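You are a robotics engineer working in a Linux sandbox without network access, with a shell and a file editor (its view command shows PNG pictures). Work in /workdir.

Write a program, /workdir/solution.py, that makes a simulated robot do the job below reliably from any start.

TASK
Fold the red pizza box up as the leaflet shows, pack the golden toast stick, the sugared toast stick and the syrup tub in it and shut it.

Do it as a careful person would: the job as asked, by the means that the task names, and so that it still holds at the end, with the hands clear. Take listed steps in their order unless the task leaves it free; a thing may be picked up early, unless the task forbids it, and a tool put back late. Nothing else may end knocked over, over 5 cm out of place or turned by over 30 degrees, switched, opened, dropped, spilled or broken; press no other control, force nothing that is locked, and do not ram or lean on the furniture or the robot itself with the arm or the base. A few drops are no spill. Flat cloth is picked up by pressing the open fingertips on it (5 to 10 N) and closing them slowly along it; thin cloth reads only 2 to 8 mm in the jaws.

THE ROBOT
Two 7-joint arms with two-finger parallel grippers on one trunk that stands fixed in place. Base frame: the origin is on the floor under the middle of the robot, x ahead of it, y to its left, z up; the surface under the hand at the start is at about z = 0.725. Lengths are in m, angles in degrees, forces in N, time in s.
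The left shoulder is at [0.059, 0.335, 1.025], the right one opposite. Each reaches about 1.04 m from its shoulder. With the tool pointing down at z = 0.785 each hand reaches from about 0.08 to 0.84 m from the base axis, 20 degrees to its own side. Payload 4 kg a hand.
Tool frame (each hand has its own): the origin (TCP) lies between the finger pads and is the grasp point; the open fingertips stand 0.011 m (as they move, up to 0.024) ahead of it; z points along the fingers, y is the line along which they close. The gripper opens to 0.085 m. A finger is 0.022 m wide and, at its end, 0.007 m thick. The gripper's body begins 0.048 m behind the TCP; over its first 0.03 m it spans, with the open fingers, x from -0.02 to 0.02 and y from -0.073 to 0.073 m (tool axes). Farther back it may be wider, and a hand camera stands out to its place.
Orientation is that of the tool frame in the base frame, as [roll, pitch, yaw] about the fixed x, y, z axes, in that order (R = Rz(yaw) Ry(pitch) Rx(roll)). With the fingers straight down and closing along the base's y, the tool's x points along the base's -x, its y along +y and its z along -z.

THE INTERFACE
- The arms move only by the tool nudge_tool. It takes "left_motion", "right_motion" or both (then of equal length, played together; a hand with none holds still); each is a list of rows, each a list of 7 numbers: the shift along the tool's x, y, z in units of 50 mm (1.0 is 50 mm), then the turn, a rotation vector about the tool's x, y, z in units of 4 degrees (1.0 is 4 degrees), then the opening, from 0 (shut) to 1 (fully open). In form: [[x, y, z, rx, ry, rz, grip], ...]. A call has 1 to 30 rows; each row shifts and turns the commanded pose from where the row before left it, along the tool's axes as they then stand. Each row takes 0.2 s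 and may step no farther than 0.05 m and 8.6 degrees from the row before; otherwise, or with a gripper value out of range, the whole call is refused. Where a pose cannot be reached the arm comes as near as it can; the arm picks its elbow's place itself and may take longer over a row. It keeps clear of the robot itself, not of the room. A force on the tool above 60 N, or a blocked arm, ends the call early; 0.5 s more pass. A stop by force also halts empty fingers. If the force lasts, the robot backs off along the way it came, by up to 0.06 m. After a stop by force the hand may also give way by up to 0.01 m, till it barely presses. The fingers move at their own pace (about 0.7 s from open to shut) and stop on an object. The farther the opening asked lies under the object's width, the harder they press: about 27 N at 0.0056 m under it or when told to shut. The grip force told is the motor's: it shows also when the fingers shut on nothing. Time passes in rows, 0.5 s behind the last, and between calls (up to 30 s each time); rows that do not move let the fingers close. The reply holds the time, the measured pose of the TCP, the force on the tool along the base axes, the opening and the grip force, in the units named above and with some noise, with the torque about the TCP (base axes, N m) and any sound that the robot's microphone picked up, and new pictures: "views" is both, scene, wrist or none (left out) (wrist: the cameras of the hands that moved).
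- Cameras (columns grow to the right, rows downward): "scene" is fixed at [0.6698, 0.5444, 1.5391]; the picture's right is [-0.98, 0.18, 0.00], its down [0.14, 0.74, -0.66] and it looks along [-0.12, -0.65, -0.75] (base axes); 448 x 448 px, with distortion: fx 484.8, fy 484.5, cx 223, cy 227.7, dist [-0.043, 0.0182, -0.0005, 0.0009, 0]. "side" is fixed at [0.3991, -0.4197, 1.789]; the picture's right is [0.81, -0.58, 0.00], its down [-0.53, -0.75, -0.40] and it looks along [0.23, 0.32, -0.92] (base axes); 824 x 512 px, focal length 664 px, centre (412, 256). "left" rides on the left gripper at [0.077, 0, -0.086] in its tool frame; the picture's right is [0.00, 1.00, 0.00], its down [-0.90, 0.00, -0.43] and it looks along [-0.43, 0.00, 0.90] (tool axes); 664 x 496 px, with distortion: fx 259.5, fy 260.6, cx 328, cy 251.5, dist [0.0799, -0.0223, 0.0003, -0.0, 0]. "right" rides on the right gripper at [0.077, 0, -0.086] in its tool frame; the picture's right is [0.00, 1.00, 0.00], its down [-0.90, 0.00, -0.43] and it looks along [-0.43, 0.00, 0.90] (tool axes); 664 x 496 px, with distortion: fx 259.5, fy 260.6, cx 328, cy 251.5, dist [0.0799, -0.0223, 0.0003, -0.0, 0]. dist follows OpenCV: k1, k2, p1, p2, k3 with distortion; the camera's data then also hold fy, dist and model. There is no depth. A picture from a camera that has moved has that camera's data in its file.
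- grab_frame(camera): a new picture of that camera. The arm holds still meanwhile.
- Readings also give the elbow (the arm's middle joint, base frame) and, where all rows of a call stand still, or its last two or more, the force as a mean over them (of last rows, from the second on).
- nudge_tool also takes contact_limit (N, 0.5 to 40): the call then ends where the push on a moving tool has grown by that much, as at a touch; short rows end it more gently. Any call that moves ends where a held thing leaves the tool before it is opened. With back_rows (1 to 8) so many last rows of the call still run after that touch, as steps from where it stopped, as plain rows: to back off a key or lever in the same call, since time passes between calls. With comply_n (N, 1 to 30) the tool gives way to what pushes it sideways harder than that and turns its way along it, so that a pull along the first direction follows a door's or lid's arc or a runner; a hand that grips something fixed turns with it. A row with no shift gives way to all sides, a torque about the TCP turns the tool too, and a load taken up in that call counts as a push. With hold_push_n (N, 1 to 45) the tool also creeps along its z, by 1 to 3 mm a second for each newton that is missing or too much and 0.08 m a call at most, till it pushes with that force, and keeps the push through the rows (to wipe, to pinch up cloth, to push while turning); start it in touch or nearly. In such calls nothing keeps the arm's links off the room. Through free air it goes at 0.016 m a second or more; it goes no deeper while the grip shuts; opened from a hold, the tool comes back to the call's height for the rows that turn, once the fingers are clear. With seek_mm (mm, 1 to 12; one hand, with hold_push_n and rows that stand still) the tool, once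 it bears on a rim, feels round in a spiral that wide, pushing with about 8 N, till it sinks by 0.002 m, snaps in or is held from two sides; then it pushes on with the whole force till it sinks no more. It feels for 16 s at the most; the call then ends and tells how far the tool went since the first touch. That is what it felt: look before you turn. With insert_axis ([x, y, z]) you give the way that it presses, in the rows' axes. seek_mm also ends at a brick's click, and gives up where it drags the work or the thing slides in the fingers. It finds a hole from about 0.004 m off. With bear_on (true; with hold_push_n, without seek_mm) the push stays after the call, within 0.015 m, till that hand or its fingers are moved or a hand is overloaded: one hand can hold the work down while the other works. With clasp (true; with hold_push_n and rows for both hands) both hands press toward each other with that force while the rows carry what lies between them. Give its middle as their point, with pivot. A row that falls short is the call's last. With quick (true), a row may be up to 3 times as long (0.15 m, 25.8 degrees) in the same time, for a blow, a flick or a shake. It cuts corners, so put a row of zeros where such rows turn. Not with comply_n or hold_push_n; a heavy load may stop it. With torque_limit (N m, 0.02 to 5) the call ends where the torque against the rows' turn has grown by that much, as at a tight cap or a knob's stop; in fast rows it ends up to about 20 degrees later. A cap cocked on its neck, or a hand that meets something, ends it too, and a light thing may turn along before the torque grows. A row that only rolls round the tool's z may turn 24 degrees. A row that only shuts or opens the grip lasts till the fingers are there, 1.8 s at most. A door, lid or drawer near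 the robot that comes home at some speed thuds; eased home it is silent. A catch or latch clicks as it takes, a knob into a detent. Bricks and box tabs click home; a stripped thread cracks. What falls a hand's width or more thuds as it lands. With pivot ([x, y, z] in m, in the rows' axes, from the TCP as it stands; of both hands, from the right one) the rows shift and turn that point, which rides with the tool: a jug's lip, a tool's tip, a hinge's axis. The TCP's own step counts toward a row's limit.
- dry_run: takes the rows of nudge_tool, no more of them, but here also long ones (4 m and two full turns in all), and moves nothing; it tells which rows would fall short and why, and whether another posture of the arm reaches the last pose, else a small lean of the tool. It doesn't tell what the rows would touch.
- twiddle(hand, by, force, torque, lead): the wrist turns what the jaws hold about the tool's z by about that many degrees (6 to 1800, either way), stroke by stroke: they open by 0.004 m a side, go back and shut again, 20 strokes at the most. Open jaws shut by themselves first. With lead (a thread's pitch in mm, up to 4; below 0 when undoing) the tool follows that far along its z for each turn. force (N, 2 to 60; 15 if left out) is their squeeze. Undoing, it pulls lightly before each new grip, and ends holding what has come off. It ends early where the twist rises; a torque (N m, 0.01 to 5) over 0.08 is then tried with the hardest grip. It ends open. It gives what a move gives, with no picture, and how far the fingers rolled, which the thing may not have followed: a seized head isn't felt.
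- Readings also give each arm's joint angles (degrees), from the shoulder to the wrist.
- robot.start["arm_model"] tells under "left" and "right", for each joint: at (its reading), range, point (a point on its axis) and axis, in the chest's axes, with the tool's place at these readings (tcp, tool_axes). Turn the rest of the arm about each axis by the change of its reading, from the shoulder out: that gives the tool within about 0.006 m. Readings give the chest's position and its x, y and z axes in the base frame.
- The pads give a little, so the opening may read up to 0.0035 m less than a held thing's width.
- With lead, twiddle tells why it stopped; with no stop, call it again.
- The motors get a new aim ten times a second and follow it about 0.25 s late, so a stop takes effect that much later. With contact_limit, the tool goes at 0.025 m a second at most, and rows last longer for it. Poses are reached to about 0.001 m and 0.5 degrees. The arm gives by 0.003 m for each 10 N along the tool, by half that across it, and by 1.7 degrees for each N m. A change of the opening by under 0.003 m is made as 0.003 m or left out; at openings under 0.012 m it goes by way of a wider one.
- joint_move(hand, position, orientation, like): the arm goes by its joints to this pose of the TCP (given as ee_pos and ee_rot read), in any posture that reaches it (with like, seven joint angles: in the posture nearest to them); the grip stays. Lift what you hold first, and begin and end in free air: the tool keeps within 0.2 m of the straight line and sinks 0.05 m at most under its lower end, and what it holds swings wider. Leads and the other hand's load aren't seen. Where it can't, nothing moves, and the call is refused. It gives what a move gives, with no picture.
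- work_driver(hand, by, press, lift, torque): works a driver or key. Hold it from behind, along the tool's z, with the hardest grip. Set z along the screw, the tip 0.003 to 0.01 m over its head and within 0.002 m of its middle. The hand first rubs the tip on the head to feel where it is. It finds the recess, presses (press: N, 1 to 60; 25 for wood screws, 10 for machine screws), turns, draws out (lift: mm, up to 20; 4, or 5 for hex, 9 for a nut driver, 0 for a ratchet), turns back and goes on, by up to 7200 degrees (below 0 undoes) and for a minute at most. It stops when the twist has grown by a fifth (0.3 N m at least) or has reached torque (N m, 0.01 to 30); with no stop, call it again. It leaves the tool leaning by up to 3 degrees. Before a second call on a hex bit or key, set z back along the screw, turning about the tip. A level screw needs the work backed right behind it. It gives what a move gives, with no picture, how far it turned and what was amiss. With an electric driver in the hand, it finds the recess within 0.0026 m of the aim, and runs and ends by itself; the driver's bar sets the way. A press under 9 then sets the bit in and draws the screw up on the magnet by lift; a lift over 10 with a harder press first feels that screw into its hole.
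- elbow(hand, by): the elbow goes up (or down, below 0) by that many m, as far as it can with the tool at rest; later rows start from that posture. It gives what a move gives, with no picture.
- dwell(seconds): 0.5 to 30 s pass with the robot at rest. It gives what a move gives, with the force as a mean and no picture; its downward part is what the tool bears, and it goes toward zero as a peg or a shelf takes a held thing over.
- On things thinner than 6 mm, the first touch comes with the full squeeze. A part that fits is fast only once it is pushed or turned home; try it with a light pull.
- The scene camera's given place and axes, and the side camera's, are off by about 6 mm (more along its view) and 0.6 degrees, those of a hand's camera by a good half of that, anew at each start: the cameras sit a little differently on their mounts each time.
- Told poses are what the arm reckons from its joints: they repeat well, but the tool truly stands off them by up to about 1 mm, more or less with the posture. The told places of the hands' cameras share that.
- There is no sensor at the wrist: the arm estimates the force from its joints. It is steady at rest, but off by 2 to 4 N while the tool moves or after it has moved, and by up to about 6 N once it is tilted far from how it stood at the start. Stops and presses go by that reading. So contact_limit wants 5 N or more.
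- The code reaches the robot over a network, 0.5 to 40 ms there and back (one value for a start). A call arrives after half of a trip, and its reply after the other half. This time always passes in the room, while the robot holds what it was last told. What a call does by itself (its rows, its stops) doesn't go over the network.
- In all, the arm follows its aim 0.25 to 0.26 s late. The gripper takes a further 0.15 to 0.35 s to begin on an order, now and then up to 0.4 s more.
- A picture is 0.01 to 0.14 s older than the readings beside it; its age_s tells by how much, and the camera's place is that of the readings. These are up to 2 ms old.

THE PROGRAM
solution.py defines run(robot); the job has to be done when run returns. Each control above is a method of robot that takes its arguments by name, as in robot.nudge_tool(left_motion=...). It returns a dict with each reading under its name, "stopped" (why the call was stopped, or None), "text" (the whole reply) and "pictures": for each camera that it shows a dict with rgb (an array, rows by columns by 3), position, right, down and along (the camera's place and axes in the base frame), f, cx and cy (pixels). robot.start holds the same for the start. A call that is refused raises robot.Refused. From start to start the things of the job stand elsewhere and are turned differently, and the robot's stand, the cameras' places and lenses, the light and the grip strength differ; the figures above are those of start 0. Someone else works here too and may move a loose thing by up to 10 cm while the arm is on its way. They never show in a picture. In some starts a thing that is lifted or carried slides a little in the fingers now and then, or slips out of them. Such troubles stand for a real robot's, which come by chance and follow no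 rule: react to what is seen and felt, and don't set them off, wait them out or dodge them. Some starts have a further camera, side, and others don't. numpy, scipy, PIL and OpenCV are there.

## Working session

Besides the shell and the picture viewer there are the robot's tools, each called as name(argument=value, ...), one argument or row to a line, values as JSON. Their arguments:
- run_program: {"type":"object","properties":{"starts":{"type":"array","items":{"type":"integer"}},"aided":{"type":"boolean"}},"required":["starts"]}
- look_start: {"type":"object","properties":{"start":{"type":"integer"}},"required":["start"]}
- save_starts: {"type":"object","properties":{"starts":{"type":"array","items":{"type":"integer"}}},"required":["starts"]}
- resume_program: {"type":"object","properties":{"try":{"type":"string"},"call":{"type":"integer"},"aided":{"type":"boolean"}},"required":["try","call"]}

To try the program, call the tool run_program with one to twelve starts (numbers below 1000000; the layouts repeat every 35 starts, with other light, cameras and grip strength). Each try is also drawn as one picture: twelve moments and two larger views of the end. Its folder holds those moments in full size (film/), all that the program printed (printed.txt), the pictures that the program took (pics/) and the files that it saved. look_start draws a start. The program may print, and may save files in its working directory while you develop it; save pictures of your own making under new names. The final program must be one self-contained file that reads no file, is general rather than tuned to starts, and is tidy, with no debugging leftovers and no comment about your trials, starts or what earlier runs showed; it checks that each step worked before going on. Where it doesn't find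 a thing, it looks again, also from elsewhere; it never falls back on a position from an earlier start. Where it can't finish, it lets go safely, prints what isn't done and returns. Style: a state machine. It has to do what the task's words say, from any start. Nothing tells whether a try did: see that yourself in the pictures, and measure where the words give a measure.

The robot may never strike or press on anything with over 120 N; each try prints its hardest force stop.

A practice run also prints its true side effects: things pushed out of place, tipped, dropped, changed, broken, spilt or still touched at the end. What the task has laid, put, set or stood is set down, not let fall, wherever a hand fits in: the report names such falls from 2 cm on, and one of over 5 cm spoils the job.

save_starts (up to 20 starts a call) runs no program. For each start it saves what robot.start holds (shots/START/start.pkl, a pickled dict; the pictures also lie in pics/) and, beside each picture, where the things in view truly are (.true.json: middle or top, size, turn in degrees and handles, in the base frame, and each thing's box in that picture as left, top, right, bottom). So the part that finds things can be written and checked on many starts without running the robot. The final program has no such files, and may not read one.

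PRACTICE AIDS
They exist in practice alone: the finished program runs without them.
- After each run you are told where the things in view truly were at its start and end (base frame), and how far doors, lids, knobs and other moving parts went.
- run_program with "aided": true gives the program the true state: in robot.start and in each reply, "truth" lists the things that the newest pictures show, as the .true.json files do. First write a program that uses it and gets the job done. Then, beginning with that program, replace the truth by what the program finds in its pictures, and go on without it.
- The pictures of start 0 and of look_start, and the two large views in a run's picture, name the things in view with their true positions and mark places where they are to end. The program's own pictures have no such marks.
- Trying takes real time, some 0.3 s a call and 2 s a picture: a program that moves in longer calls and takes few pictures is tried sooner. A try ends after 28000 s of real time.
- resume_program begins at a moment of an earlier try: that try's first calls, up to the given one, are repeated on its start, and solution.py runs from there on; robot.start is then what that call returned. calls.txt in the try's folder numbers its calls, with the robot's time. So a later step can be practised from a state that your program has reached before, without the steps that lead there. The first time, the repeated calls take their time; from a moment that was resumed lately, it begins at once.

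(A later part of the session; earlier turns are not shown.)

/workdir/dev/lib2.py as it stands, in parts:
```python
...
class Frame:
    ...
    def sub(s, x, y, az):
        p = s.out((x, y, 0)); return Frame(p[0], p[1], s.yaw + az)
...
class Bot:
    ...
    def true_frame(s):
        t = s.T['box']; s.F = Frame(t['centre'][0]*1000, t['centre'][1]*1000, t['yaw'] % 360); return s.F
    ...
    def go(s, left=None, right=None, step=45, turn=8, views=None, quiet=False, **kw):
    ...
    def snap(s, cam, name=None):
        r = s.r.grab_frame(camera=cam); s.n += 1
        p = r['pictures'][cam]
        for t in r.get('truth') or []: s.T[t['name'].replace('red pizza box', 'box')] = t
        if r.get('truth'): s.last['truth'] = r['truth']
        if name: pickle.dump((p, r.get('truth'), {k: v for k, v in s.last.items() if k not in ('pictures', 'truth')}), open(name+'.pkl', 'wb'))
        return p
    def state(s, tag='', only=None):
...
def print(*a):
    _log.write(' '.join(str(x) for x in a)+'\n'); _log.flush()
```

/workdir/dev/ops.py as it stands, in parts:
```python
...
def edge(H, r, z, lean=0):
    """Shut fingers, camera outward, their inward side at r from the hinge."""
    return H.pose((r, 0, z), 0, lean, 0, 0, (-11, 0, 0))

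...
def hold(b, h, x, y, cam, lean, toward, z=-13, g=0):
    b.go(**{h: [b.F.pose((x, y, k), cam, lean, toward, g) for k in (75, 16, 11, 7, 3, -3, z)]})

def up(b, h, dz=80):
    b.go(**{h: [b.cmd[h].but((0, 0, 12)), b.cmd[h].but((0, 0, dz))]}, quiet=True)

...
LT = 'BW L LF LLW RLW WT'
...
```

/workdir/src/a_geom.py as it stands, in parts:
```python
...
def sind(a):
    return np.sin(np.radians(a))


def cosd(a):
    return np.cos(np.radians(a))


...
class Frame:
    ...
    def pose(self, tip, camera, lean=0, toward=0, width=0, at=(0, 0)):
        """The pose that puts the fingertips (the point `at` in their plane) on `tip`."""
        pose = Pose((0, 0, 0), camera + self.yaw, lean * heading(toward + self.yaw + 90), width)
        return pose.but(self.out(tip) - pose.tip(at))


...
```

```bash
cd /workdir; grep -n "def nudge" -A12 runs/029_start26/solution.py; cat dev/mk.sh dev/log.sh dev/kin.py dev/sheet.py; ls runs/040_start26 runs/040_start26/pics | head -40; cat runs/040_start26/calls.txt | tail -5; cat dev/e11.py dev/e12.py
```

```text
253:def nudge(b, h, s, y=-60, cam=180, lean=0, toward=0):
254-    P = lambda x, z: b.F.pose((x*s, y, z), cam, lean, toward)
255-    b.go(**{h: [P(120, 85), P(120, 35)]}, quiet=True)
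256-    b.go(**{h: [P(100, 35), P(89-7, 35)]}, step=10); b.state('nudge', 'LS RS')
257-    b.go(**{h: [P(100, 35), P(105, 85)]}, step=20, quiet=True); b.state('', 'LS RS LFE RFE')
258-def main(robot):
259-    b = Bot(robot); F = b.true_frame(); b.state()
260-    b.go(left=[F.pose((0,-250,220), -90)], right=[F.pose((-100,30,200), -90, g=.5)])
261-    b.snap('right')
262-    side(b, -1)
263-    b.true_frame()
264-    b.go(left=[F.pose((0,-150,150), -90, 30, -90)], quiet=True)
265-    carry(b, Frame(510, -180, 180))
#!/bin/bash
cd /workdir; cat dev/lib2.py dev/gap.py dev/ops.py dev/$1.py > solution.py
#!/bin/bash
cat $(ls -d /workdir/runs/* | tail -1)/log.txt | sed 's/; the commanded pose \(now lies\|is now\).*//; s/box \[/[/; s/, 0.72.\]/]/; s/tilt 0//; s/  */ /g; s/\[ /[/g' | if [ "$1" = q ]; then cat; else sed 's/ q \[.*//'; fi | cut -c1-220
import numpy as np, pickle
from scipy.spatial.transform import Rotation as Rot
from scipy.optimize import least_squares
M=pickle.load(open('/workdir/shots/0/start.pkl','rb'))['arm_model']
CH=np.array([0,0,1.0248])
def Rz(a): return Rot.from_euler('z', a, degrees=True).as_matrix()
def Ry(a): return Rot.from_euler('y', a, degrees=True).as_matrix()
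DOWN=np.diag([-1.,1,-1])
def ori(cam, lean=0, toward=0): return Rz(toward) @ Ry(lean) @ Rz(-toward) @ Rz(cam - 180) @ DOWN
def fk(h,q):
    m=M[h]; R=np.eye(3); t=np.zeros(3); pts=[]
    for i in range(7):
        p=np.array(m['point'][i]); pts.append(R@p+t+CH)
        Q=Rot.from_rotvec(np.array(m['axis'][i])/np.linalg.norm(m['axis'][i])*np.radians(q[i]-m['at'][i])).as_matrix()
        t=R@(p-Q@p)+t; R=R@Q
    return R@m['tcp']+t+CH, R@np.array(m['tool_axes']).T, np.array(pts)
def ik(h,p,R,q3=-30,q0=None):
    lo,hi=np.array(M[h]['range']).T
    best=None
    for s7 in (-120,0,120):
        x0=np.array([0,50,q3,80,10,60,s7],float) if q0 is None else np.array(q0,float)
        def res(q):
            a,A,_=fk(h,q); return np.r_[(a-p)*1000,Rot.from_matrix(A@R.T).as_rotvec()*300,(q[2]-q3)*0.02]
        r=least_squares(res,np.clip(x0,lo+1,hi-1),bounds=(lo,hi),max_nfev=60)
        if best is None or r.cost<best.cost: best=r
        if r.cost<0.3: break
    return best.x,np.linalg.norm(best.fun[:6]),fk(h,best.x)[2]
import sys,glob,cv2,numpy as np,os
# usage: sheet.py pattern [cols] [width] [run]
run=sys.argv[4] if len(sys.argv)>4 else sorted(glob.glob('/workdir/runs/*'))[-1]
fs=[]
for pat in sys.argv[1].split(','): fs+=sorted(glob.glob(f'{run}/{pat}'))
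fs=[f for f in fs if f.endswith('.png') and not os.path.basename(f).startswith('000_')]
cols=int(sys.argv[2]) if len(sys.argv)>2 else 3; w=int(sys.argv[3]) if len(sys.argv)>3 else 600; h=w*3//4
ims=[]
for f in fs:
    im=cv2.imread(f); k=min(w/im.shape[1],h/im.shape[0]); im=cv2.resize(im,None,fx=k,fy=k,interpolation=cv2.INTER_AREA if k<1 else cv2.INTER_CUBIC)
    c=np.zeros((h,w,3),np.uint8); c[:im.shape[0],:im.shape[1]]=im[:h,:w]
    cv2.putText(c,os.path.basename(f)[:-4],(5,18),0,0.55,(255,255,0),2); ims.append(c)
while len(ims)%cols: ims.append(np.zeros((h,w,3),np.uint8))
cv2.imwrite('/workdir/tmp/a.jpg',np.vstack([np.hstack(ims[i:i+cols]) for i in range(0,len(ims),cols)]),[1,90])
print(run,len(fs))
runs/040_start26:
calls.txt
film
film.png
log.txt
pics
printed.txt
solution.py

runs/040_start26/pics:
189_right.json
189_right.png
191_left.json
191_left.png
193_left.json
193_left.png
197_left.json
197_left.png
201_left.json
201_left.png
206_left.json
206_left.png
210_left.json
210_left.png
214_left.json
214_left.png
218_left.json
218_left.png
223_left.json
223_left.png
227_left.json
227_left.png
231_left.json
231_left.png
235_left.json
235_left.png
240_left.json
240_left.png
244_left.json
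244_left.png
215 401.1 s nudge_tool
216 402.1 s nudge_tool
217 402.1 s grab_frame
218 404.1 s nudge_tool
219 405.5 s nudge_tool

def main(robot):
    b = Bot(robot); F = b.true_frame(); b.state()
    shut(b)

def main(robot):
    b = Bot(robot); F = b.true_frame(); b.state()
    b.go(left=[WORLD.pose((560, 120, 150), 270, g=.5)], right=[F.pose((0, 300, 220), 180)], quiet=True); b.snap('left')
    def rep(tag):
        print(tag, 'w', round(b.last['left_gripper_width']*1000, 1), 'f', b.last['left_finger_force'], b.last['left_force'])
    for name, ws in (('golden toast stick', (28, 27, 26, 25)), ('sugared toast stick', (27, 26, 24, 22, 18)), ('syrup tub', (47, 46, 45, 44, 42))):
        t = b.T[name]; G = Frame(t['centre'][0]*1000, t['centre'][1]*1000, t['yaw'])
        cam = 0 if sind(t['yaw']) < 0 else 180
        o = ws[0] + 14
        P = lambda z, w: G.pose((0, 0, z), cam, g=w/85)
        b.go(left=[P(90, o)]*3); b.snap('left')
        b.go(left=[P(30, o), P(11, o), P(11, o)], step=20)
        for w in ws:
            b.go(left=[P(11, w)]*5, quiet=True); rep(f'{name} {w}')
            b.go(left=[P(20, w)]*3, quiet=True); b.snap('left'); print('   ', b.T[name]['centre']); rep('    up')
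            b.go(left=[P(11, w)]*3+[P(11, w+7)]*4, quiet=True)
        b.go(left=[P(11, o)]*2+[P(90, o)], quiet=True)
```

View /workdir/start0/pics/000_side.png

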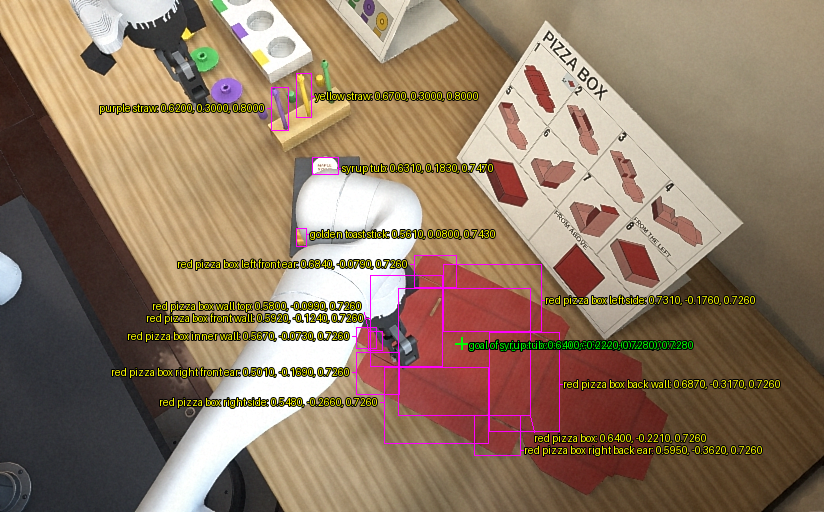

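View /workdir/start0/pics/000_scene.png

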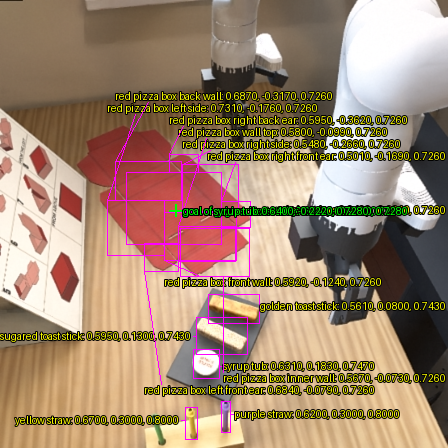

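```bash
cd /workdir; ls tmp | head -50; python3 - <<'E'
import cv2,glob
im=cv2.imread('shots/0/pics/000_side.png') if glob.glob('shots/0/pics/000_side.png') else None
print(glob.glob('shots/0/pics/*'))
import numpy as np
src=np.float32([[547,22],[742,222],[610,338],[458,147]]); dst=np.float32([[0,0],[1200,0],[1200,800],[0,800]])
cv2.imwrite('tmp/a.jpg',cv2.warpPerspective(im,cv2.getPerspectiveTransform(src,dst),(1200,800),flags=cv2.INTER_CUBIC))
E
```

```text
a.jpg
a.png
log.txt
o.txt
side0.jpg
side1.jpg
side2.jpg
t.py
['shots/0/pics/000_scene.png', 'shots/0/pics/000_left.json', 'shots/0/pics/000_left.png', 'shots/0/pics/000_side.true.json', 'shots/0/pics/000_scene.json', 'shots/0/pics/000_scene.true.json', 'shots/0/pics/000_right.true.json', 'shots/0/pics/000_right.png', 'shots/0/pics/000_left.true.json', 'shots/0/pics/000_side.json', 'shots/0/pics/000_right.json', 'shots/0/pics/000_side.png']
```

View /workdir/tmp/a.jpg

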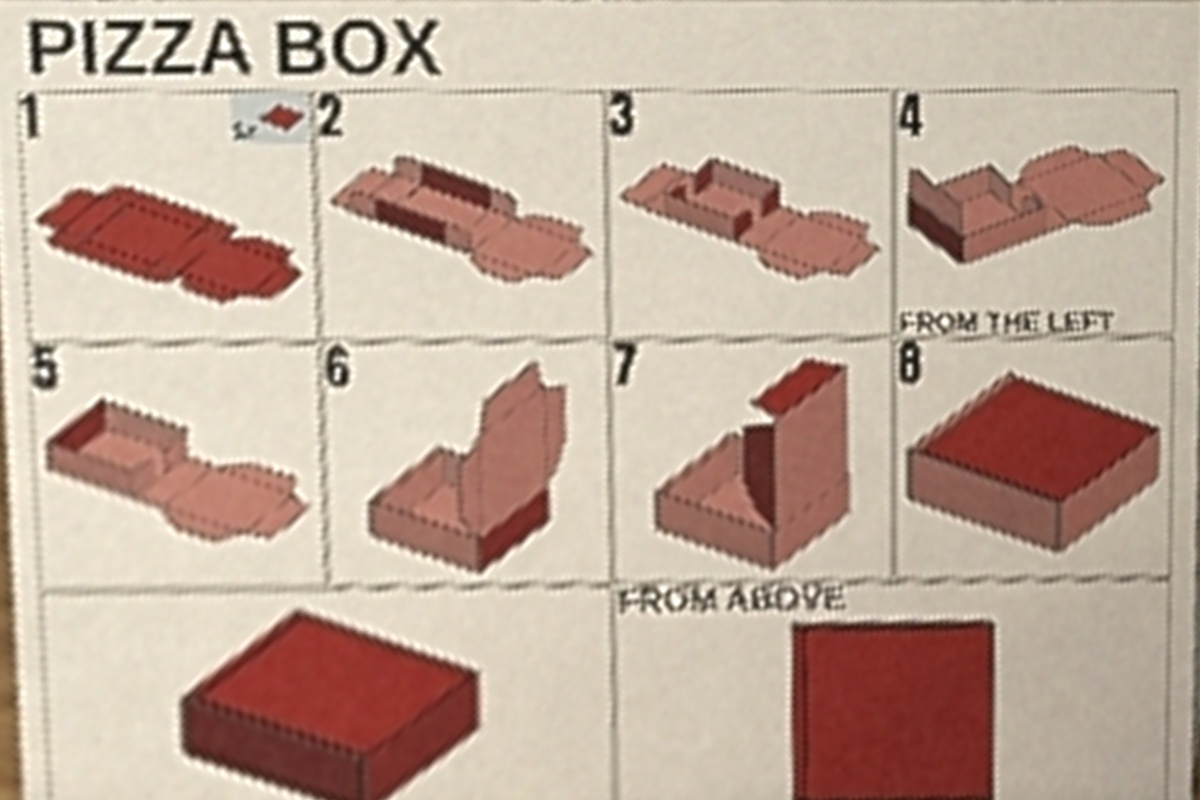

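```bash
cd /workdir; for r in 036 037 038 039; do echo == $r; head -2 runs/${r}_start26/calls.txt; tail -1 runs/${r}_start26/calls.txt; grep -n "^def main" -A14 runs/${r}_start26/solution.py; done; sed 's/ q \[.*//; s/  */ /g' runs/039_start26/log.txt | cut -c1-170
```

```text
== 036
1 6.6 s nudge_tool
2 8.4 s nudge_tool
149 321.1 s nudge_tool
350:def main(robot):
351-    b = Bot(robot); F = b.true_frame(); b.state()
352-    b.go(left=[F.pose((0, -200, 150), 180, 30, -90)], right=[F.pose((0, 100, 130), 90)], quiet=True)
353-    b.go(right=[F.pose((0, -77, z), 90) for z in (90, 62, 58)], quiet=True)
354-    for z in (50, 44, 38, 34):
355-        b.go(right=[F.pose((0, -77, z), 90)], step=4); b.state(z, 'WT IW FW')
356-        if 'click' in b.last['text']: break
357-    up(b, 'right', 90)
358-    b.go(right=[F.pose((0, 250, 130), 90)], quiet=True)
359-    b.true_frame()
360-    raise_back(b)
361-    b.snap('scene'); b.state(); b.true_frame()
362-    shut(b)
== 037
1 6.6 s nudge_tool
2 8.4 s nudge_tool
136 298.5 s grab_frame
359:def main(robot):
360-    b = Bot(robot); F = b.true_frame(); b.state()
361-    b.go(right=[b.cmd['right'].but((0,0,20))], step=10)
362-    b.aim['right'] = b.cmd['right'] = b.measured('right')
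363-    hold(b, 'right', 0, 30, 90, 20, 90, -4)
364-    roll(b, Frame(500, -150, 180))
365-    b.true_frame()
366-    b.go(right=[b.F.pose((0, 230, 150), 90)]); b.snap('right'); b.state()
367-    wing(b, -1); b.true_frame()
368-    wing(b, 1); b.true_frame()
369-    flap(b)
370-    b.snap('right'); b.state()
== 038
1 6.6 s nudge_tool
2 8.4 s nudge_tool
176 363.1 s grab_frame
360:def main(robot):
361-    b = Bot(robot); F = b.true_frame(); b.state()
362-    raise_back(b)
363-    b.snap('right'); b.state(); b.true_frame()
364-    shut(b)
== 039
1 6.6 s nudge_tool
2 8.4 s nudge_tool
177 367.3 s grab_frame
363:def main(robot):
364-    b = Bot(robot); F = b.true_frame(); b.state()
365-    shut(b)
 box [0.505, -0.148, 0.726] -180.0 tilt 0 WT=90 LS=89 IW=89 FW=89 LBE=85 RFE=90 RS=89 RLW=88 RBE=91 LF=49 BW=32
[1] l tip [ 0.6 -94. 36. ] err [ 0.6 -1. 0.3] 0.2 F [-2.3 1.2 0.2] w 0.0
[1] r tip [ 0.6 345.7 73.9] err [0.6 0.1 0.3] 0.5 F [0.2 0.6 1.6] w 85.3
 ready box [0.505, -0.148, 0.726] -180.0 tilt 0 WT=90 LF=49 L=-1 LLW=94 RLW=88
[2] r tip [ 0.2 275.6 119.1] err [0.2 0.2 0.9] 0.5 F [-0.8 0.2 -0.6] w 85.3
 45 box [0.505, -0.147, 0.726] -180.0 tilt 0 WT=90 LF=50 L=2 LLW=94 RLW=88
[3] r tip [ 0.3 176.5 160.4] err [0.3 0. 0.4] 0.3 F [ 0.2 2.5 -0.3] w 85.3
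 75 box [0.505, -0.148, 0.728] 180.0 tilt 1 WT=90 L=5 LF=51 LLW=94 RLW=88 BW=72
[4] r tip [ -0.2 119.9 159.6] err [-0.2 0.7 -0.8] 0.5 F [-0.1 0.9 1.6] w 85.3
 92 box [0.505, -0.148, 0.728] 180.0 tilt 1 WT=90 L=7 LF=51 LLW=94 RLW=88 BW=86
[5] r tip [ 0.1 119.9 129.3] err [0.1 0.6 1. ] 0.5 F [0.4 1. 1.2] w 85.3
 85 box [0.505, -0.147, 0.727] -180.0 tilt 0 WT=90 L=7 LLW=94 RLW=88 LF=51 BW=87
[6] r tip [ 1. 108.7 99.2] err [0.9 0.5 0.5] 0.4 F [0.3 0.6 2.1] w 85.3
 75 box [0.505, -0.147, 0.726] -180.0 tilt 0 WT=90 L=11 BW=90 LLW=94 RLW=88 LF=51
[7] r tip [ 0.4 94.7 89.3] err [0.4 0.6 1.5] 0.4 F [0.1 1.4 3. ] w 85.3
 62 box [0.505, -0.147, 0.726] -180.0 tilt 0 WT=90 L=24 BW=90 LLW=94 RLW=88
[8] r tip [ 0.5 81.5 81.3] err [0.5 1. 0.1] 0.3 F [-0.1 2.2 1.2] w 85.3
 50 box [0.505, -0.147, 0.727] 180.0 tilt 0 WT=90 L=37 BW=90 LLW=94 RLW=88
[9] r tip [ 0.8 73.3 75.9] err [0.8 1.2 0.3] 0.3 F [-0. 2.2 0.3] w 85.6
 42 box [0.505, -0.147, 0.727] 180.0 tilt 0 WT=90 L=44 BW=90 LLW=94 RLW=88 LF=51
[10] r tip [ 0.7 65.5 69.7] err [0.7 0.8 0.8] 0.2 F [0.6 1.3 1.2] w 85.6
 34 box [0.505, -0.147, 0.726] 180.0 tilt 0 WT=90 BW=90 L=52 LF=51 LLW=94 RLW=88
[11] r tip [ 0.4 59.5 62.3] err [0.4 0.4 0.1] 0.2 F [1.4 1.9 2.2] w 85.3
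 27 box [0.505, -0.147, 0.726] -180.0 tilt 0 WT=90 BW=90 L=61 LF=51 LLW=94 RLW=88
[12] r tip [ 0. 55.5 55.2] err [-0. 1. 0.4] 0.2 F [0.6 2.1 2.4] w 85.3
 20 box [0.506, -0.147, 0.726] -180.0 tilt 0 WT=90 BW=90 LF=51 L=68 LLW=94 RLW=88
[13] l tip [ 0.4 -122.9 66.5] err [0.4 0.1 0.5] 0.1 F [0.1 1.2 1.1] w 0.0
 front box [0.505, -0.147, 0.726] -180.0 tilt 0 BW=90 LF=51 L=68 WT=90 LLW=94 RLW=88
[14] l tip [ 0.3 -109.6 67.4] err [ 0.3 -0.6 1.4] 0.1 F [-1. -4.1 1.2] w 0.0
 -98 box [0.506, -0.147, 0.726] -180.0 tilt 0 LF=56 BW=90 WT=90 L=67 LLW=94 RLW=88
[15] l tip [ -0.5 -101.8 63. ] err [-0.5 -0.8 1. ] 0.1 F [-2.9 -2.8 1.8] w 0.0
 -90 box [0.506, -0.147, 0.726] -180.0 tilt 0 LF=71 WT=90 BW=90 L=66 LLW=94 RLW=88
[16] l tip [ -0.1 -93. 60.2] err [-0.1 -0. 1.2] 0.0 F [-1.6 -3. 1.8] w 0.0
 -82 box [0.506, -0.147, 0.726] -180.0 tilt 0 LF=87 WT=90 BW=90 L=67 LLW=94 RLW=88
[17] l tip [ -0.2 -85.1 58.9] err [-0.2 -0.1 0.9] 0.1 F [-2.4 -2.4 1.5] w 0.0
 -74 box [0.506, -0.147, 0.726] -180.0 tilt 0 LF=98 WT=90 BW=90 L=67 LLW=94 RLW=88
[18] l tip [ 0.3 -79.4 58.6] err [ 0.3 -0.4 0.6] 0.1 F [-1.4 -1.6 -0.2] w 0.0
 -68 box [0.506, -0.147, 0.726] -180.0 tilt 0 LF=106 WT=90 BW=90 L=67 LLW=94 RLW=88
[19] r tip [ 0.2 50.2 54.6] err [0.2 1. 1.6] 0.3 F [1.3 3.4 4.8] w 86.3
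 15 box [0.506, -0.146, 0.726] -180.0 tilt 0 LF=106 WT=90 BW=90 L=72 LLW=94 RLW=88
[20] r tip [-0. 50.6 51.6] err [-0. 1.6 2.1] 0.3 F [-0. 2.6 5.3] w 86.3
 10 box [0.506, -0.146, 0.726] -180.0 tilt 0 LF=104 WT=90 BW=88 L=78 LLW=94 RLW=88
[21] r tip [-0.1 50.6 49.4] err [-0.1 1.5 2.8] 0.2 F [0.6 2.4 5.6] w 86.0
 6 box [0.506, -0.147, 0.726] -180.0 tilt 0 LF=100 WT=90 BW=87 L=83 LLW=94 RLW=88
[22] l tip [ 0.4 -120.6 62.3] err [0.4 0.4 0.3] 0.0 F [-1.6 -2.3 1.2] w 0.0
 away box [0.505, -0.141, 0.726] -180.0 tilt 0 BW=87 WT=90 L=86 LF=92 LLW=93 RLW=88
[23] r tip [ 0.4 49.9 41.7] err [0.4 0.7 0.9] 0.1 F [-0.4 1.4 1.8] w 85.3
 0 box [0.505, -0.141, 0.726] -180.0 tilt 0 BW=87 WT=90 L=91 LF=88 LLW=93 RLW=88
[24] r tip [ 0.3 49.6 36.4] err [0.3 0.2 2.2] 0.2 F [1.2 0.9 5.3] w 85.3
 -5 box [0.505, -0.141, 0.726] -180.0 tilt 0 BW=88 WT=90 L=95 LF=85 LLW=93 RLW=88
[25] r tip [ -0.1 79.4 164.8] err [-0.1 -0.1 0.7] 0.3 F [0.4 0.8 0.3] w 85.3
 free box [0.505, -0.141, 0.726] -180.0 tilt 0 WT=90 LF=85 L=95 BW=88 LLW=93 RLW=88
 box [0.505, -0.141, 0.726] -180.0 tilt 0 WT=90 FW=89 IW=89 LF=85 LFE=90 L=95 BW=88 LLW=93 LS=90 RS=90 RLW=88
```

```bash
cd /workdir; sed 's/ q \[.*//; s/  */ /g' runs/037_start26/log.txt | cut -c1-170 | head -70; sed 's/ q \[.*//; s/  */ /g' runs/038_start26/log.txt | cut -c1-170
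```

```text
 box [0.526, -0.181, 0.726] -177.0 tilt 0 RBE=92 LBE=85 BW=0 LS=82 RS=83 IW=22 RFE=89 WT=1 LFE=87 FW=38 L=-0
[1] r tip [ 1. 29.6 7.7] err [ 1.6 -0.7 -18.1] 0.5 F [-2. 2. 0.1] w 0.0
[2] r tip [-0.8 30.5 6. ] err [-0.7 0.4 10.1] 0.2 F [ 3.7 1.8 22.1] w 0.0
[5] l tip [ 41.6 -61.5 56.2] err [-0.5 -0.5 0.7] 0.1 F [-2.3 -2.5 4.9] w 42.3
 over box [0.526, -0.181, 0.726] -177.0 tilt 0 IW=62 RFE=102 WT=19 FW=92 LS=82 RS=83 LFE=100
[6] l tip [ 42. -63.1 44.7] err [-0. -0.1 0.5] 0.0 F [-2.5 -1.1 5.5] w 45.6
 box [0.526, -0.181, 0.726] -177.0 tilt 0 RFE=102 WT=20 IW=78 FW=92 LS=82 RS=83 LFE=101
[7] l tip [ 42.4 -65.3 35.6] err [ 0.4 -0.8 -0.2] 0.3 F [-1.3 -0.3 4.3] w 41.3
 box [0.526, -0.181, 0.726] -177.0 tilt 0 RFE=90 WT=17 IW=101 FW=90 RS=83 LS=82 LFE=91
[8] l tip [ 41.9 -65.3 32.7] err [0.1 1.7 4. ] 0.3 F [-0.7 -0.1 8.9] w 37.2
 box [0.526, -0.181, 0.726] -177.0 tilt 0 RFE=90 WT=18 IW=108 FW=89 RS=83 LS=83 LFE=90
[9] l tip [ 41.6 -67. 30.6] err [-0.2 3.4 7. ] 0.6 F [-0.4 1.6 13.5] w 33.5
 box [0.527, -0.181, 0.726] -177.0 tilt 0 RFE=90 WT=21 IW=113 FW=89 RS=84 LS=84 LFE=90
[10] l tip [ 41.6 -68.5 28.9] err [-0.3 5.7 9.2] 0.8 F [-1.2 5. 14.7] w 30.8
 box [0.527, -0.181, 0.726] -177.0 tilt 0 RFE=90 WT=25 IW=115 FW=89 RS=84 LS=84 LFE=90
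[11] l tip [ 41.8 -72.5 23.5] err [-0.1 5.2 6.4] 0.7 F [-0.9 6. 10.4] w 23.2
 pinched box [0.527, -0.18, 0.726] -177.0 tilt 0 RFE=90 WT=39 IW=117 FW=90 RS=86 LS=86 LFE=90
[13] r tip [-52. -76.1 66.1] err [ 0. -0.1 0.1] 0.2 F [-1.4 -1.2 1.2] w 0.0
[14] r tip [-52.4 -76.5 57.1] err [-0.3 -0.4 11.1] 0.3 F [ 2. -0.1 18.3] w 0.0
 46 box [0.527, -0.181, 0.727] -177.0 tilt 0 RFE=90 IW=120 WT=60 FW=90 LFE=90 RS=88 LS=88
[15] r tip [-52.5 -76.8 56.9] err [-0.5 -0.7 18.7] 0.3 F [ 5.7 1.3 29.7] w 0.0
 38.15 box [0.527, -0.181, 0.727] -177.0 tilt 1 RFE=90 IW=119 WT=61 FW=90 LFE=90 RS=88 LS=88
 !! ['heard: click, click']
[16] l tip [ 39.9 -78.3 7.5] err [-1.8 -0.3 10.4] 0.8 F [ 1.2 -5.9 20.2] w 9.2
 drag box [0.527, -0.181, 0.727] -177.0 tilt 1 RFE=90 IW=94 FW=90 LFE=90 WT=86 RS=89 LS=89
[17] l tip [ 39.5 -80.4 11.6] err [-2.6 -2.4 -5.4] 0.3 F [-6.4 0.7 1.4] w 9.6
[18] r tip [-52.1 30.2 100.9] err [-0.1 0.3 0.9] 0.3 F [-0.9 0.8 0.3] w 0.0
 lifted box [0.525, -0.181, 0.733] -177.0 tilt 2 RFE=90 IW=93 FW=90 WT=88 RS=89 LFE=90 LS=89
[19] l tip [ 61.5 -113.5 17.4] err [-0.7 -1.1 -0.6] 0.2 F [-0.4 -1.3 1.4] w 9.6
 carried box [0.499, -0.15, 0.735] 180.0 tilt 2 RFE=90 IW=93 FW=90 WT=88 RS=89 LFE=90 LS=89
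[20] l tip [ 61.6 -112.7 99.4] err [-0.6 -0.3 -0.6] 0.2 F [-1.2 -2.3 0.3] w 34.4
 free box [0.499, -0.149, 0.726] 180.0 tilt 0 WT=86 RFE=90 IW=93 FW=89 LS=89 RS=89 LFE=90
[21] r tip [ 0. 230. 150.3] err [-0. 0.2 0.3] 0.4 F [-1.6 2. 0.6] w 0.0
 box [0.499, -0.149, 0.726] 180.0 tilt 0 WT=86 RFE=90 IW=93 FW=89 RS=89 LS=89 L=-0 RBE=91 LF=0 LLW=0 RLW=0 LBE=85
[25] l tip [ 39.6 195.1 4.9] err [-0.4 2.6 24.6] 1.4 F [ 4.1 -9.4 29.8] w 0.0
[27] l tip [ 40.2 195.9 4.9] err [ 3.9 3.4 24.7] 1.5 F [ 8. -9.9 31.4] w 0.0
[27] r tip [-126.1 206. 4.4] err [-11.4 0.9 5.4] 1.7 F [-16.5 1.5 -0.8] w 0.0
 shift 2.1 r 29.4
[28] r tip [-114.4 206.2 30.4] err [-10.3 1.1 7.9] 1.4 F [-13.3 1.4 5.3] w 0.0
 pried box [0.5, -0.154, 0.727] 180.0 tilt 0 LLW=45 L=0 RLW=0 BW=-0 LF=0
 shift 1.3
 sprung box [0.5, -0.154, 0.727] 180.0 tilt 0 LLW=19 L=0 RLW=0 BW=-0 LF=0
[31] r tip [-54.4 205.6 11.3] err [-1.4 0.6 3.6] 0.3 F [-1.7 0.2 6.4] w 0.0
 168 box [0.5, -0.154, 0.727] 180.0 tilt 0 LLW=160 L=0 RLW=0 BW=-0 LF=0
[32] r tip [-54.4 205.7 11. ] err [-1.4 0.7 3.3] 0.3 F [-1.7 0.2 6. ] w 0.0
 waited box [0.5, -0.154, 0.727] 180.0 tilt 0 LLW=160 L=0 RLW=0 BW=-0 LF=0
 released box [0.5, -0.154, 0.727] -180.0 tilt 0 L=0 RLW=0 LLW=94 BW=-0 LF=0
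[37] l tip [-42.3 195.5 2.9] err [-2.2 3.1 22.7] 1.0 F [ 3.9 -5.9 25. ] w 0.0
[39] l tip [-42.3 195.6 3.1] err [-11.5 3. 22.8] 2.0 F [-7.4 -0. 21.3] w 0.0
[39] r tip [123.9 205.2 0.1] err [9.4 0.2 1.1] 1.2 F [17.3 0.4 11.6] w 0.0
 shift -0.1 r 31.6
[40] r tip [114.5 206.4 22.9] err [11.1 1.3 -1.3] 1.7 F [19.2 0.6 5.5] w 0.0
 pried box [0.504, -0.156, 0.727] -180.0 tilt 0 LLW=94 RLW=32 L=0 BW=-0 LF=0
 shift -2.7
 sprung box [0.504, -0.156, 0.727] -180.0 tilt 0 LLW=94 L=0 RLW=11 BW=-0 LF=0
[43] r tip [ 51.9 205.3 8.2] err [-1. 0.3 0.5] 0.1 F [ 2.2 -0.2 4.4] w 0.0
 168 box [0.507, -0.157, 0.727] -180.0 tilt 0 RLW=165 LLW=94 L=0 BW=-0 LF=0
[44] r tip [ 51.9 205.3 8.1] err [-1. 0.3 0.4] 0.2 F [ 2. -0.1 3.9] w 0.0
 waited box [0.507, -0.157, 0.727] -180.0 tilt 0 RLW=165 LLW=94 L=0 BW=-0 LF=0
 released box [0.507, -0.157, 0.727] -180.0 tilt 0 LLW=94 L=0 BW=-0 RLW=97 LF=0
[50] l tip [ -1.8 173.8 4.1] err [-1.8 3.4 23.8] 1.1 F [ 4.5 -7.9 26.8] w 0.0
[52] l tip [ -1.9 173.9 4.1] err [-1.9 2.4 23.8] 1.2 F [ 4.6 -8.1 27. ] w 0.0
[52] r tip [ -2.2 344.2 0.2] err [-2. 16.6 1.2] 1.6 F [-0.5 22.1 4.7] w 0.0
 shift 7.2 r 22.8
[53] r tip [ -2.2 338.3 20.9] err [-2. 18.7 3.4] 1.9 F [-0.1 23.4 7.4] w 0.0
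 pried box [0.507, -0.157, 0.727] -180.0 tilt 0 LF=29 L=0 BW=-0 RLW=97 LLW=94
 shift -0.2
 sprung box [0.507, -0.157, 0.727] -180.0 tilt 0 LF=10 BW=-0 L=0 RLW=97 LLW=94
[56] r tip [ -1.1 296.1 28.1] err [-1.1 2.6 -2.2] 0.2 F [-1.4 3.9 -1.1] w 0.0
 100 box [0.507, -0.158, 0.727] -180.0 tilt 0 LF=96 L=0 BW=-0 RLW=97 LLW=94
 box [0.507, -0.155, 0.726] 180.0 tilt 0 LF=55 BW=0 L=-0 RLW=97 RBE=91 LLW=94 RS=89 LS=89 WT=86 IW=93 FW=89 RFE=90
[2] l tip [-23.3 -6.7 10.5] err [-2.7 3.9 18.9] 2.1 F [ 4.2 0.1 26.1] w 0.0
[3] r tip [ 70.5 247.1 17.4] err [ 0.4 0.6 -0.1] 0.4 F [-0. 3.8 1.2] w 3.2
 gripped box [0.507, -0.156, 0.726] -180.0 tilt 0 RLW=90 WT=91 L=-0 LF=55 BW=0 LLW=94
[4] r tip [ 70.9 243.2 45.4] err [ 0.8 1.8 -0.5] 0.5 F [ 0.2 5.7 -0.4] w 3.2
 10 box [0.508, -0.155, 0.731] -180.0 tilt 4 RLW=89 WT=91 L=-2 LF=55 BW=4 LLW=94
[5] r tip [ 70.9 233. 72.7] err [ 0.7 1.7 -0.2] 0.8 F [ 1. 5.1 -1.5] w 3.2
 20 box [0.508, -0.155, 0.731] -180.0 tilt 4 RLW=88 WT=91 LF=55 L=3 BW=11 LLW=94
[6] r tip [ 71.7 199.2 119.3] err [ 1.4 1.3 -0.5] 1.1 F [ 1.7 3.9 -0.1] w 4.0
 40 box [0.508, -0.154, 0.731] -180.0 tilt 4 RLW=87 WT=91 LF=55 L=4 BW=30 LLW=94
[7] r tip [ 71.1 124.1 161.4] err [ 0.7 0.9 -0.6] 1.4 F [-0.4 2.9 -1. ] w 6.0
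 70 box [0.508, -0.153, 0.732] 180.0 tilt 4 RLW=88 WT=91 LF=55 L=-2 BW=62 LLW=94
[8] r tip [ 71.3 59.8 165.8] err [ 0.9 -0.3 0. ] 1.4 F [-0.2 2.9 1.5] w 7.2
 92 box [0.507, -0.153, 0.73] 179.0 tilt 3 RLW=90 WT=91 LF=49 L=-4 BW=84 LLW=94
[9] r tip [ 71.1 168.6 141.6] err [ 0.8 -1.6 0.3] 1.2 F [ 1.4 -1.8 0.5] w 4.8
 back box [0.509, -0.153, 0.73] -180.0 tilt 3 RLW=87 WT=92 LF=49 L=7 BW=40 LLW=94
[10] r tip [ 70.2 170.3 222.2] err [ 0.4 -0.1 0.8] 0.4 F [0.9 0.5 0.1] w 34.0
 released box [0.509, -0.153, 0.728] -180.0 tilt 1 WT=92 BW=35 LF=49 RLW=88 L=-0 LLW=94
 box [0.505, -0.148, 0.726] -180.0 tilt 0 WT=90 LS=89 IW=89 FW=89 LBE=85 RFE=90 RS=89 RLW=88 RBE=91 LF=49 BW=32
[13] l tip [ -0.2 -93.3 36.3] err [-0.3 -0.3 0.5] 0.2 F [-2.2 0.5 0.6] w 0.0
[13] r tip [ 0.3 269.5 128.8] err [ 0.3 -0.8 1.8] 0.2 F [-0.3 1.6 1.1] w 85.3
 ready box [0.505, -0.148, 0.726] -180.0 tilt 0 LF=49 WT=90 L=-1 LLW=94 RLW=88
[14] r tip [ -0.5 186. 155.2] err [-0.4 2.2 3.5] 0.9 F [-0.1 5.6 3.5] w 85.6
 75 box [0.506, -0.145, 0.727] -180.0 tilt 0 WT=90 LF=106 L=3 LLW=94 RLW=88 BW=37
[15] r tip [ 0.2 127.4 157.5] err [ 0.2 -0.8 1.5] 0.2 F [0.5 0.4 1. ] w 85.3
 92 box [0.506, -0.148, 0.726] -180.0 tilt 0 WT=90 L=-1 RLW=88 LLW=94 LF=62 BW=33
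[16] r tip [ 0.4 118. 129.9] err [ 0.4 -1.3 1.5] 0.1 F [ 0.8 -0.4 0.9] w 85.3
 85 box [0.506, -0.148, 0.726] -180.0 tilt 0 WT=90 L=-1 RLW=88 LLW=94 BW=33 LF=62
[17] r tip [ 0.3 106.2 99.9] err [ 0.3 -2. 1.2] 0.1 F [-0.1 -0.4 1.1] w 85.3
 75 box [0.506, -0.148, 0.726] -180.0 tilt 0 WT=90 L=-1 BW=33 RLW=88 LLW=94
[18] r tip [-0.2 92.9 89. ] err [-0.2 -1.2 1.2] 0.1 F [ 0.1 -0.3 0.4] w 85.3
 62 box [0.506, -0.148, 0.726] -180.0 tilt 0 WT=90 BW=33 L=-1 LLW=94 RLW=88
[19] r tip [-0. 79.4 82.3] err [ 0. -1.1 1.1] 0.1 F [-0.5 0.1 0.6] w 85.3
 50 box [0.506, -0.148, 0.726] -180.0 tilt 0 WT=90 BW=33 L=-1 LLW=94 RLW=88
[20] r tip [-0.2 70.5 77. ] err [-0.2 -1.6 1.4] 0.2 F [-0.3 1.1 0.5] w 85.3
 42 box [0.506, -0.148, 0.726] -180.0 tilt 0 WT=90 BW=33 L=-1 LLW=94
[21] r tip [ 0.4 63.5 70. ] err [ 0.4 -1.2 1.1] 0.1 F [-0.2 0.4 1.6] w 85.3
 34 box [0.506, -0.148, 0.726] -180.0 tilt 0 WT=90 BW=33 L=-1 RLW=88
[22] r tip [ 0.5 57.7 63.1] err [ 0.5 -1.4 0.9] 0.1 F [0.1 0.9 1.5] w 85.3
 27 box [0.506, -0.148, 0.726] -180.0 tilt 0 WT=90 BW=33 L=-1 LLW=94
[23] r tip [-0. 53. 56.3] err [ 0. -1.5 1.5] 0.2 F [-0.6 1. 1. ] w 85.3
 20 box [0.506, -0.148, 0.726] -180.0 tilt 0 WT=90 BW=33 L=-1 LLW=94
[24] l tip [ -0.7 -124.5 65.9] err [-0.8 -1.6 -0.1] 0.4 F [ 0.1 -1.6 1. ] w 0.0
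 front box [0.506, -0.148, 0.726] -180.0 tilt 0 WT=90 BW=33 L=-1 LLW=94
[25] l tip [ -0.2 -108.6 66.4] err [-0.3 0.3 0.4] 0.3 F [-1.4 -2.4 0. ] w 0.0
 -98 box [0.506, -0.148, 0.726] -180.0 tilt 0 WT=90 BW=33 L=-1 LLW=94
[26] l tip [ -0.5 -101.5 61.8] err [-0.6 -0.5 -0.2] 0.2 F [-1.3 -3. 0.2] w 0.0
 -90 box [0.506, -0.148, 0.726] -180.0 tilt 0 WT=90 BW=33 L=-1 LLW=94
[27] l tip [ -0.7 -93.3 59. ] err [-0.8 -0.4 0. ] 0.3 F [ 0.1 -1. 0.6] w 0.0
 -82 box [0.506, -0.148, 0.726] -180.0 tilt 0 WT=90 BW=33 L=-1 LLW=94
[28] l tip [ -0.3 -84.4 58.4] err [-0.4 0.5 0.4] 0.3 F [-1.1 -1.3 0.7] w 0.0
 -74 box [0.506, -0.148, 0.726] -180.0 tilt 0 WT=90 BW=33 L=-1 LLW=94
[29] l tip [ -0.1 -79.1 58. ] err [-0.2 -0.2 0. ] 0.3 F [-0.4 -1.9 1.5] w 0.0
 -68 box [0.506, -0.148, 0.726] -180.0 tilt 0 WT=90 BW=33 L=-1 LLW=94
[30] r tip [-0.1 48.3 53.8] err [-0.1 -0.9 0.8] 0.2 F [-0.6 0.8 1.1] w 85.3
 15 box [0.506, -0.148, 0.726] -180.0 tilt 0 WT=90 BW=33 L=-1 LLW=94
[31] r tip [ 0.1 48.1 50.6] err [ 0.1 -0.9 1.1] 0.1 F [-0.9 0.3 0.1] w 85.3
 10 box [0.506, -0.148, 0.726] -180.0 tilt 0 WT=90 BW=33 L=-1 LLW=94
[32] r tip [ 0.1 48.1 48.2] err [ 0.1 -1. 1.6] 0.2 F [ 0.4 0.2 -0.1] w 85.3
 6 box [0.506, -0.148, 0.726] -180.0 tilt 0 WT=90 BW=33 L=-1 LLW=94
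[33] l tip [ -0.5 -121.2 63. ] err [-0.6 -0.3 1. ] 0.4 F [-1. 0.1 0.7] w 0.0
 away box [0.506, -0.148, 0.726] -180.0 tilt 0 WT=90 BW=33 L=-1 LLW=94
[34] r tip [ 0.2 48.4 42.3] err [ 0.2 -0.8 1.5] 0.2 F [-0.3 -0.1 0.1] w 85.3
 0 box [0.506, -0.148, 0.726] -180.0 tilt 0 WT=90 BW=33 L=-1 LLW=94
[35] r tip [-0.1 48.3 35.5] err [-0.1 -1.1 1.3] 0.2 F [-0.6 -0.7 1.4] w 85.3
 -5 box [0.506, -0.148, 0.726] -180.0 tilt 0 WT=90 BW=33 L=-1 LLW=94
[36] r tip [ 0.4 78. 165.7] err [ 0.4 -1.4 1.5] 0.2 F [-0.2 0.5 -0.1] w 85.3
 free box [0.506, -0.148, 0.726] -180.0 tilt 0 WT=90 RLW=88 L=-1 LLW=94
 box [0.506, -0.148, 0.726] -180.0 tilt 0 WT=90 FW=89 IW=90 RFE=90 LFE=90 RLW=88 L=-1 LLW=94 RS=89 LS=89 RBE=91
```

```bash
cd /workdir; cat > dev/e13.py <<'E'

def raise_back2(b):
    F = b.F
    H = F.sub(0, 286, 90); h='right'
    P = lambda r, z: edge(H, r, z)
    b.go(left=[F.pose((0, 15, 110), -90, 20, -90)], right=[edge(H, 52, 110)], quiet=True)
    hold(b, 'left', 0, 30, -90, 20, -90, -16)
    b.go(right=[P(50, z) for z in (30, 8, 4, 1, -1.5)], quiet=True)
    b.go(right=[P(30, -1)], step=5); b.state('pressed', LT)
    for aa in ((6, 12, 18), (25, 32, 40), (50, 60)):
        b.go(right=[P(30*cosd(a), 30*sind(a)) for a in aa]); b.state(aa[-1], LT)
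    H = F.sub(0, 81.5, 90)
    def arc(a):
        r = np.interp(a, [8, 30, 60], [222, 226, 232])
        return P(r*cosd(a), r*sind(a)-np.interp(a, [8, 30], [4, 12]))
    for aa in ((10, 12, 15), (20, 25, 30), (37, 45, 52, 60), (70, 80, 90), (95, 100)):
        b.go(right=[arc(a) for a in aa], step=25); b.state(aa[-1], LT)
    b.r.dwell(seconds=2)
    b.go(right=[arc(a) for a in (90, 75, 60, 45, 35)]+[P(225, 130), P(225, 230)], step=35); b.state('released', LT)
    up(b, 'left', 120)

def flatten(b, x, y, cam, to):
    F = b.F
    b.go(left=[F.pose((x, 81.5+(y-81.5)*cosd(a)-3*sind(a), (y-81.5)*sind(a)+3*cosd(a)), cam, 30, to) for a in (60, 45, 35, 25, 15, 8, 3)], step=25); b.state('flat', LT)
    b.go(left=[F.pose((x, y, k), cam, 30, to) for k in (3, -3, -20)]); b.state('pinned', LT)

def main(robot):
    b = Bot(robot); F = b.true_frame(); b.state()
    raise_back2(b)
    b.snap('right'); b.snap('scene'); b.state(); F = b.true_frame()
    b.go(left=[F.pose((0, 60, 160), 0, 30, -65)], right=[edge(F.sub(-71.5, 205, 180), 72, 200)], quiet=True)
    flatten(b, 40, 192, 0, -65)
    b.snap('right'); b.snap('scene'); b.state()
    b.r.dwell(seconds=30)
    b.snap('right'); b.state()
    b.go(left=[F.pose((40, 81.5+110*cosd(a)-3*sind(a), 110*sind(a)+3*cosd(a)), 0, 30, -65) for a in (0, 8, 15, 25, 35, 45, 60)], step=25)
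    b.snap('right'); b.snap('scene'); b.state()
E
dev/mk.sh e13; sed -n 88,96p runs/037_start26/calls.txt
```

```text
88 194.4 s nudge_tool
89 195.9 s nudge_tool
90 197.0 s nudge_tool
91 198.3 s nudge_tool
92 199.2 s nudge_tool
93 201.5 s nudge_tool
94 203.0 s nudge_tool
95 203.0 s grab_frame
96 205.0 s nudge_tool
```

resume_program(
  try="037_start26",
  call=93,
  aided=true,
)

```text
start 26: the program ran to its end; ended at 281 s after 29 calls; force stops 1, the hardest at 60 N; side effects: none; picture: runs/041_start26/film.png
truly, at the start (base frame, m): red pizza box middle [0.563, -0.149, 0.726], turned -177.0 degrees; golden toast stick middle [0.529, 0.118, 0.743], turned -84.0 degrees; red pizza box inside top [0.563, -0.151, 0.728], turned -177.0 degrees; sugared toast stick middle [0.589, 0.12, 0.743], turned -93.0 degrees; syrup tub middle [0.654, 0.122, 0.747], turned -88.0 degrees; purple straw middle [0.62, 0.3, 0.8], turned 0.0 degrees; yellow straw middle [0.67, 0.3, 0.8], turned 0.0 degrees; red pizza box back wall middle [0.567, -0.257, 0.726], turned to -0.0 degrees (shut 90.0, open 0.0); red pizza box left back ear middle [0.669, -0.252, 0.726], turned to 0.0 degrees (shut 90.0, open 0.0); green straw middle [0.72, 0.3, 0.8], turned 0.0 degrees; red pizza box lid middle [0.572, -0.358, 0.726], turned to 0.0 degrees (shut 90.0, open 0.0); red pizza box right back ear middle [0.465, -0.261, 0.726], turned to 0.0 degrees (shut 90.0, open 0.0); purple straw cap middle [0.605, 0.37, 0.735], turned -90.0 degrees; straw holder middle [0.67, 0.3, 0.741], turned 0.0 degrees; red pizza box left lid wing middle [0.664, -0.358, 0.726], turned to 0.0 degrees (shut 90.0, open 0.0); red pizza box left side middle [0.665, -0.145, 0.726], turned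 to -0.0 degrees (shut 90.0, open 0.0)
truly, at the end (base frame, m): red pizza box middle [0.505, -0.14, 0.727], turned 179.0 degrees; golden toast stick middle [0.529, 0.118, 0.743], turned -84.0 degrees; red pizza box inside top [0.505, -0.141, 0.728], turned 179.0 degrees; sugared toast stick middle [0.589, 0.12, 0.743], turned -93.0 degrees; syrup tub middle [0.654, 0.122, 0.747], turned -88.0 degrees; red pizza box right back ear middle [0.455, -0.217, 0.752], turned to 91.1 degrees (shut 90.0, open 0.0); red pizza box back wall middle [0.503, -0.247, 0.727], turned to -0.0 degrees (shut 90.0, open 0.0); red pizza box left back ear middle [0.552, -0.221, 0.752], turned to 84.6 degrees (shut 90.0, open 0.0); red pizza box lid middle [0.502, -0.349, 0.726], turned to 0.0 degrees (shut 90.0, open 0.0); red pizza box right lid wing middle [0.41, -0.351, 0.727], turned to 0.4 degrees (shut 90.0, open 0.0); red pizza box right side middle [0.428, -0.138, 0.752], turned to 89.0 degrees (shut 90.0, open 0.0); red pizza box left side middle [0.582, -0.141, 0.752], turned to 89.0 degrees (shut 90.0, open 0.0); red pizza box left lid wing middle [0.593, -0.353, 0.727], turned to 0.3 degrees (shut 90.0, open 0.0); red pizza box wall top middle [0.506, -0.061, 0.778], turned to 85.9 degrees (shut 90.0, open 0.0); red pizza box right front ear middle [0.458, -0.06, 0.753], turned to 89.6 degrees (shut 90.0, open 0.0); red pizza box inner wall middle [0.506, -0.065, 0.753], turned to 93.3 degrees (shut 90.0, open 0.0)
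truly, parts that move: red pizza box back wall turns from 90 (shut) to 0 (open) degrees: -0 at the start, -1 to 1.1 on the way, -0 at the end; red pizza box left back ear turns from 90 (shut) to 0 (open) degrees: 0 at the start, 0 to 85 on the way, 84.6 at the end; red pizza box lid turns from 90 (shut) to 0 (open) degrees: 0 at the start, -0.3 to 6.1 on the way, 0 at the end; red pizza box right back ear turns from 90 (shut) to 0 (open) degrees: 0 at the start, 0 to 91.5 on the way, 91.1 at the end; red pizza box left lid wing turns from 90 (shut) to 0 (open) degrees: 0 at the start, 0 to 0.3 on the way, 0.3 at the end; red pizza box left side turns from 90 (shut) to 0 (open) degrees: -0 at the start, -0 to 89.1 on the way, 89 at the end; red pizza box right side turns from 90 (shut) to 0 (open) degrees: 83.2 at the start, 82.9 to 89.1 on the way, 89 at the end; red pizza box inner wall turns from 90 (shut) to 0 (open) degrees: 22.1 at the start, 22.1 to 123.2 on the way, 93.3 at the end
```

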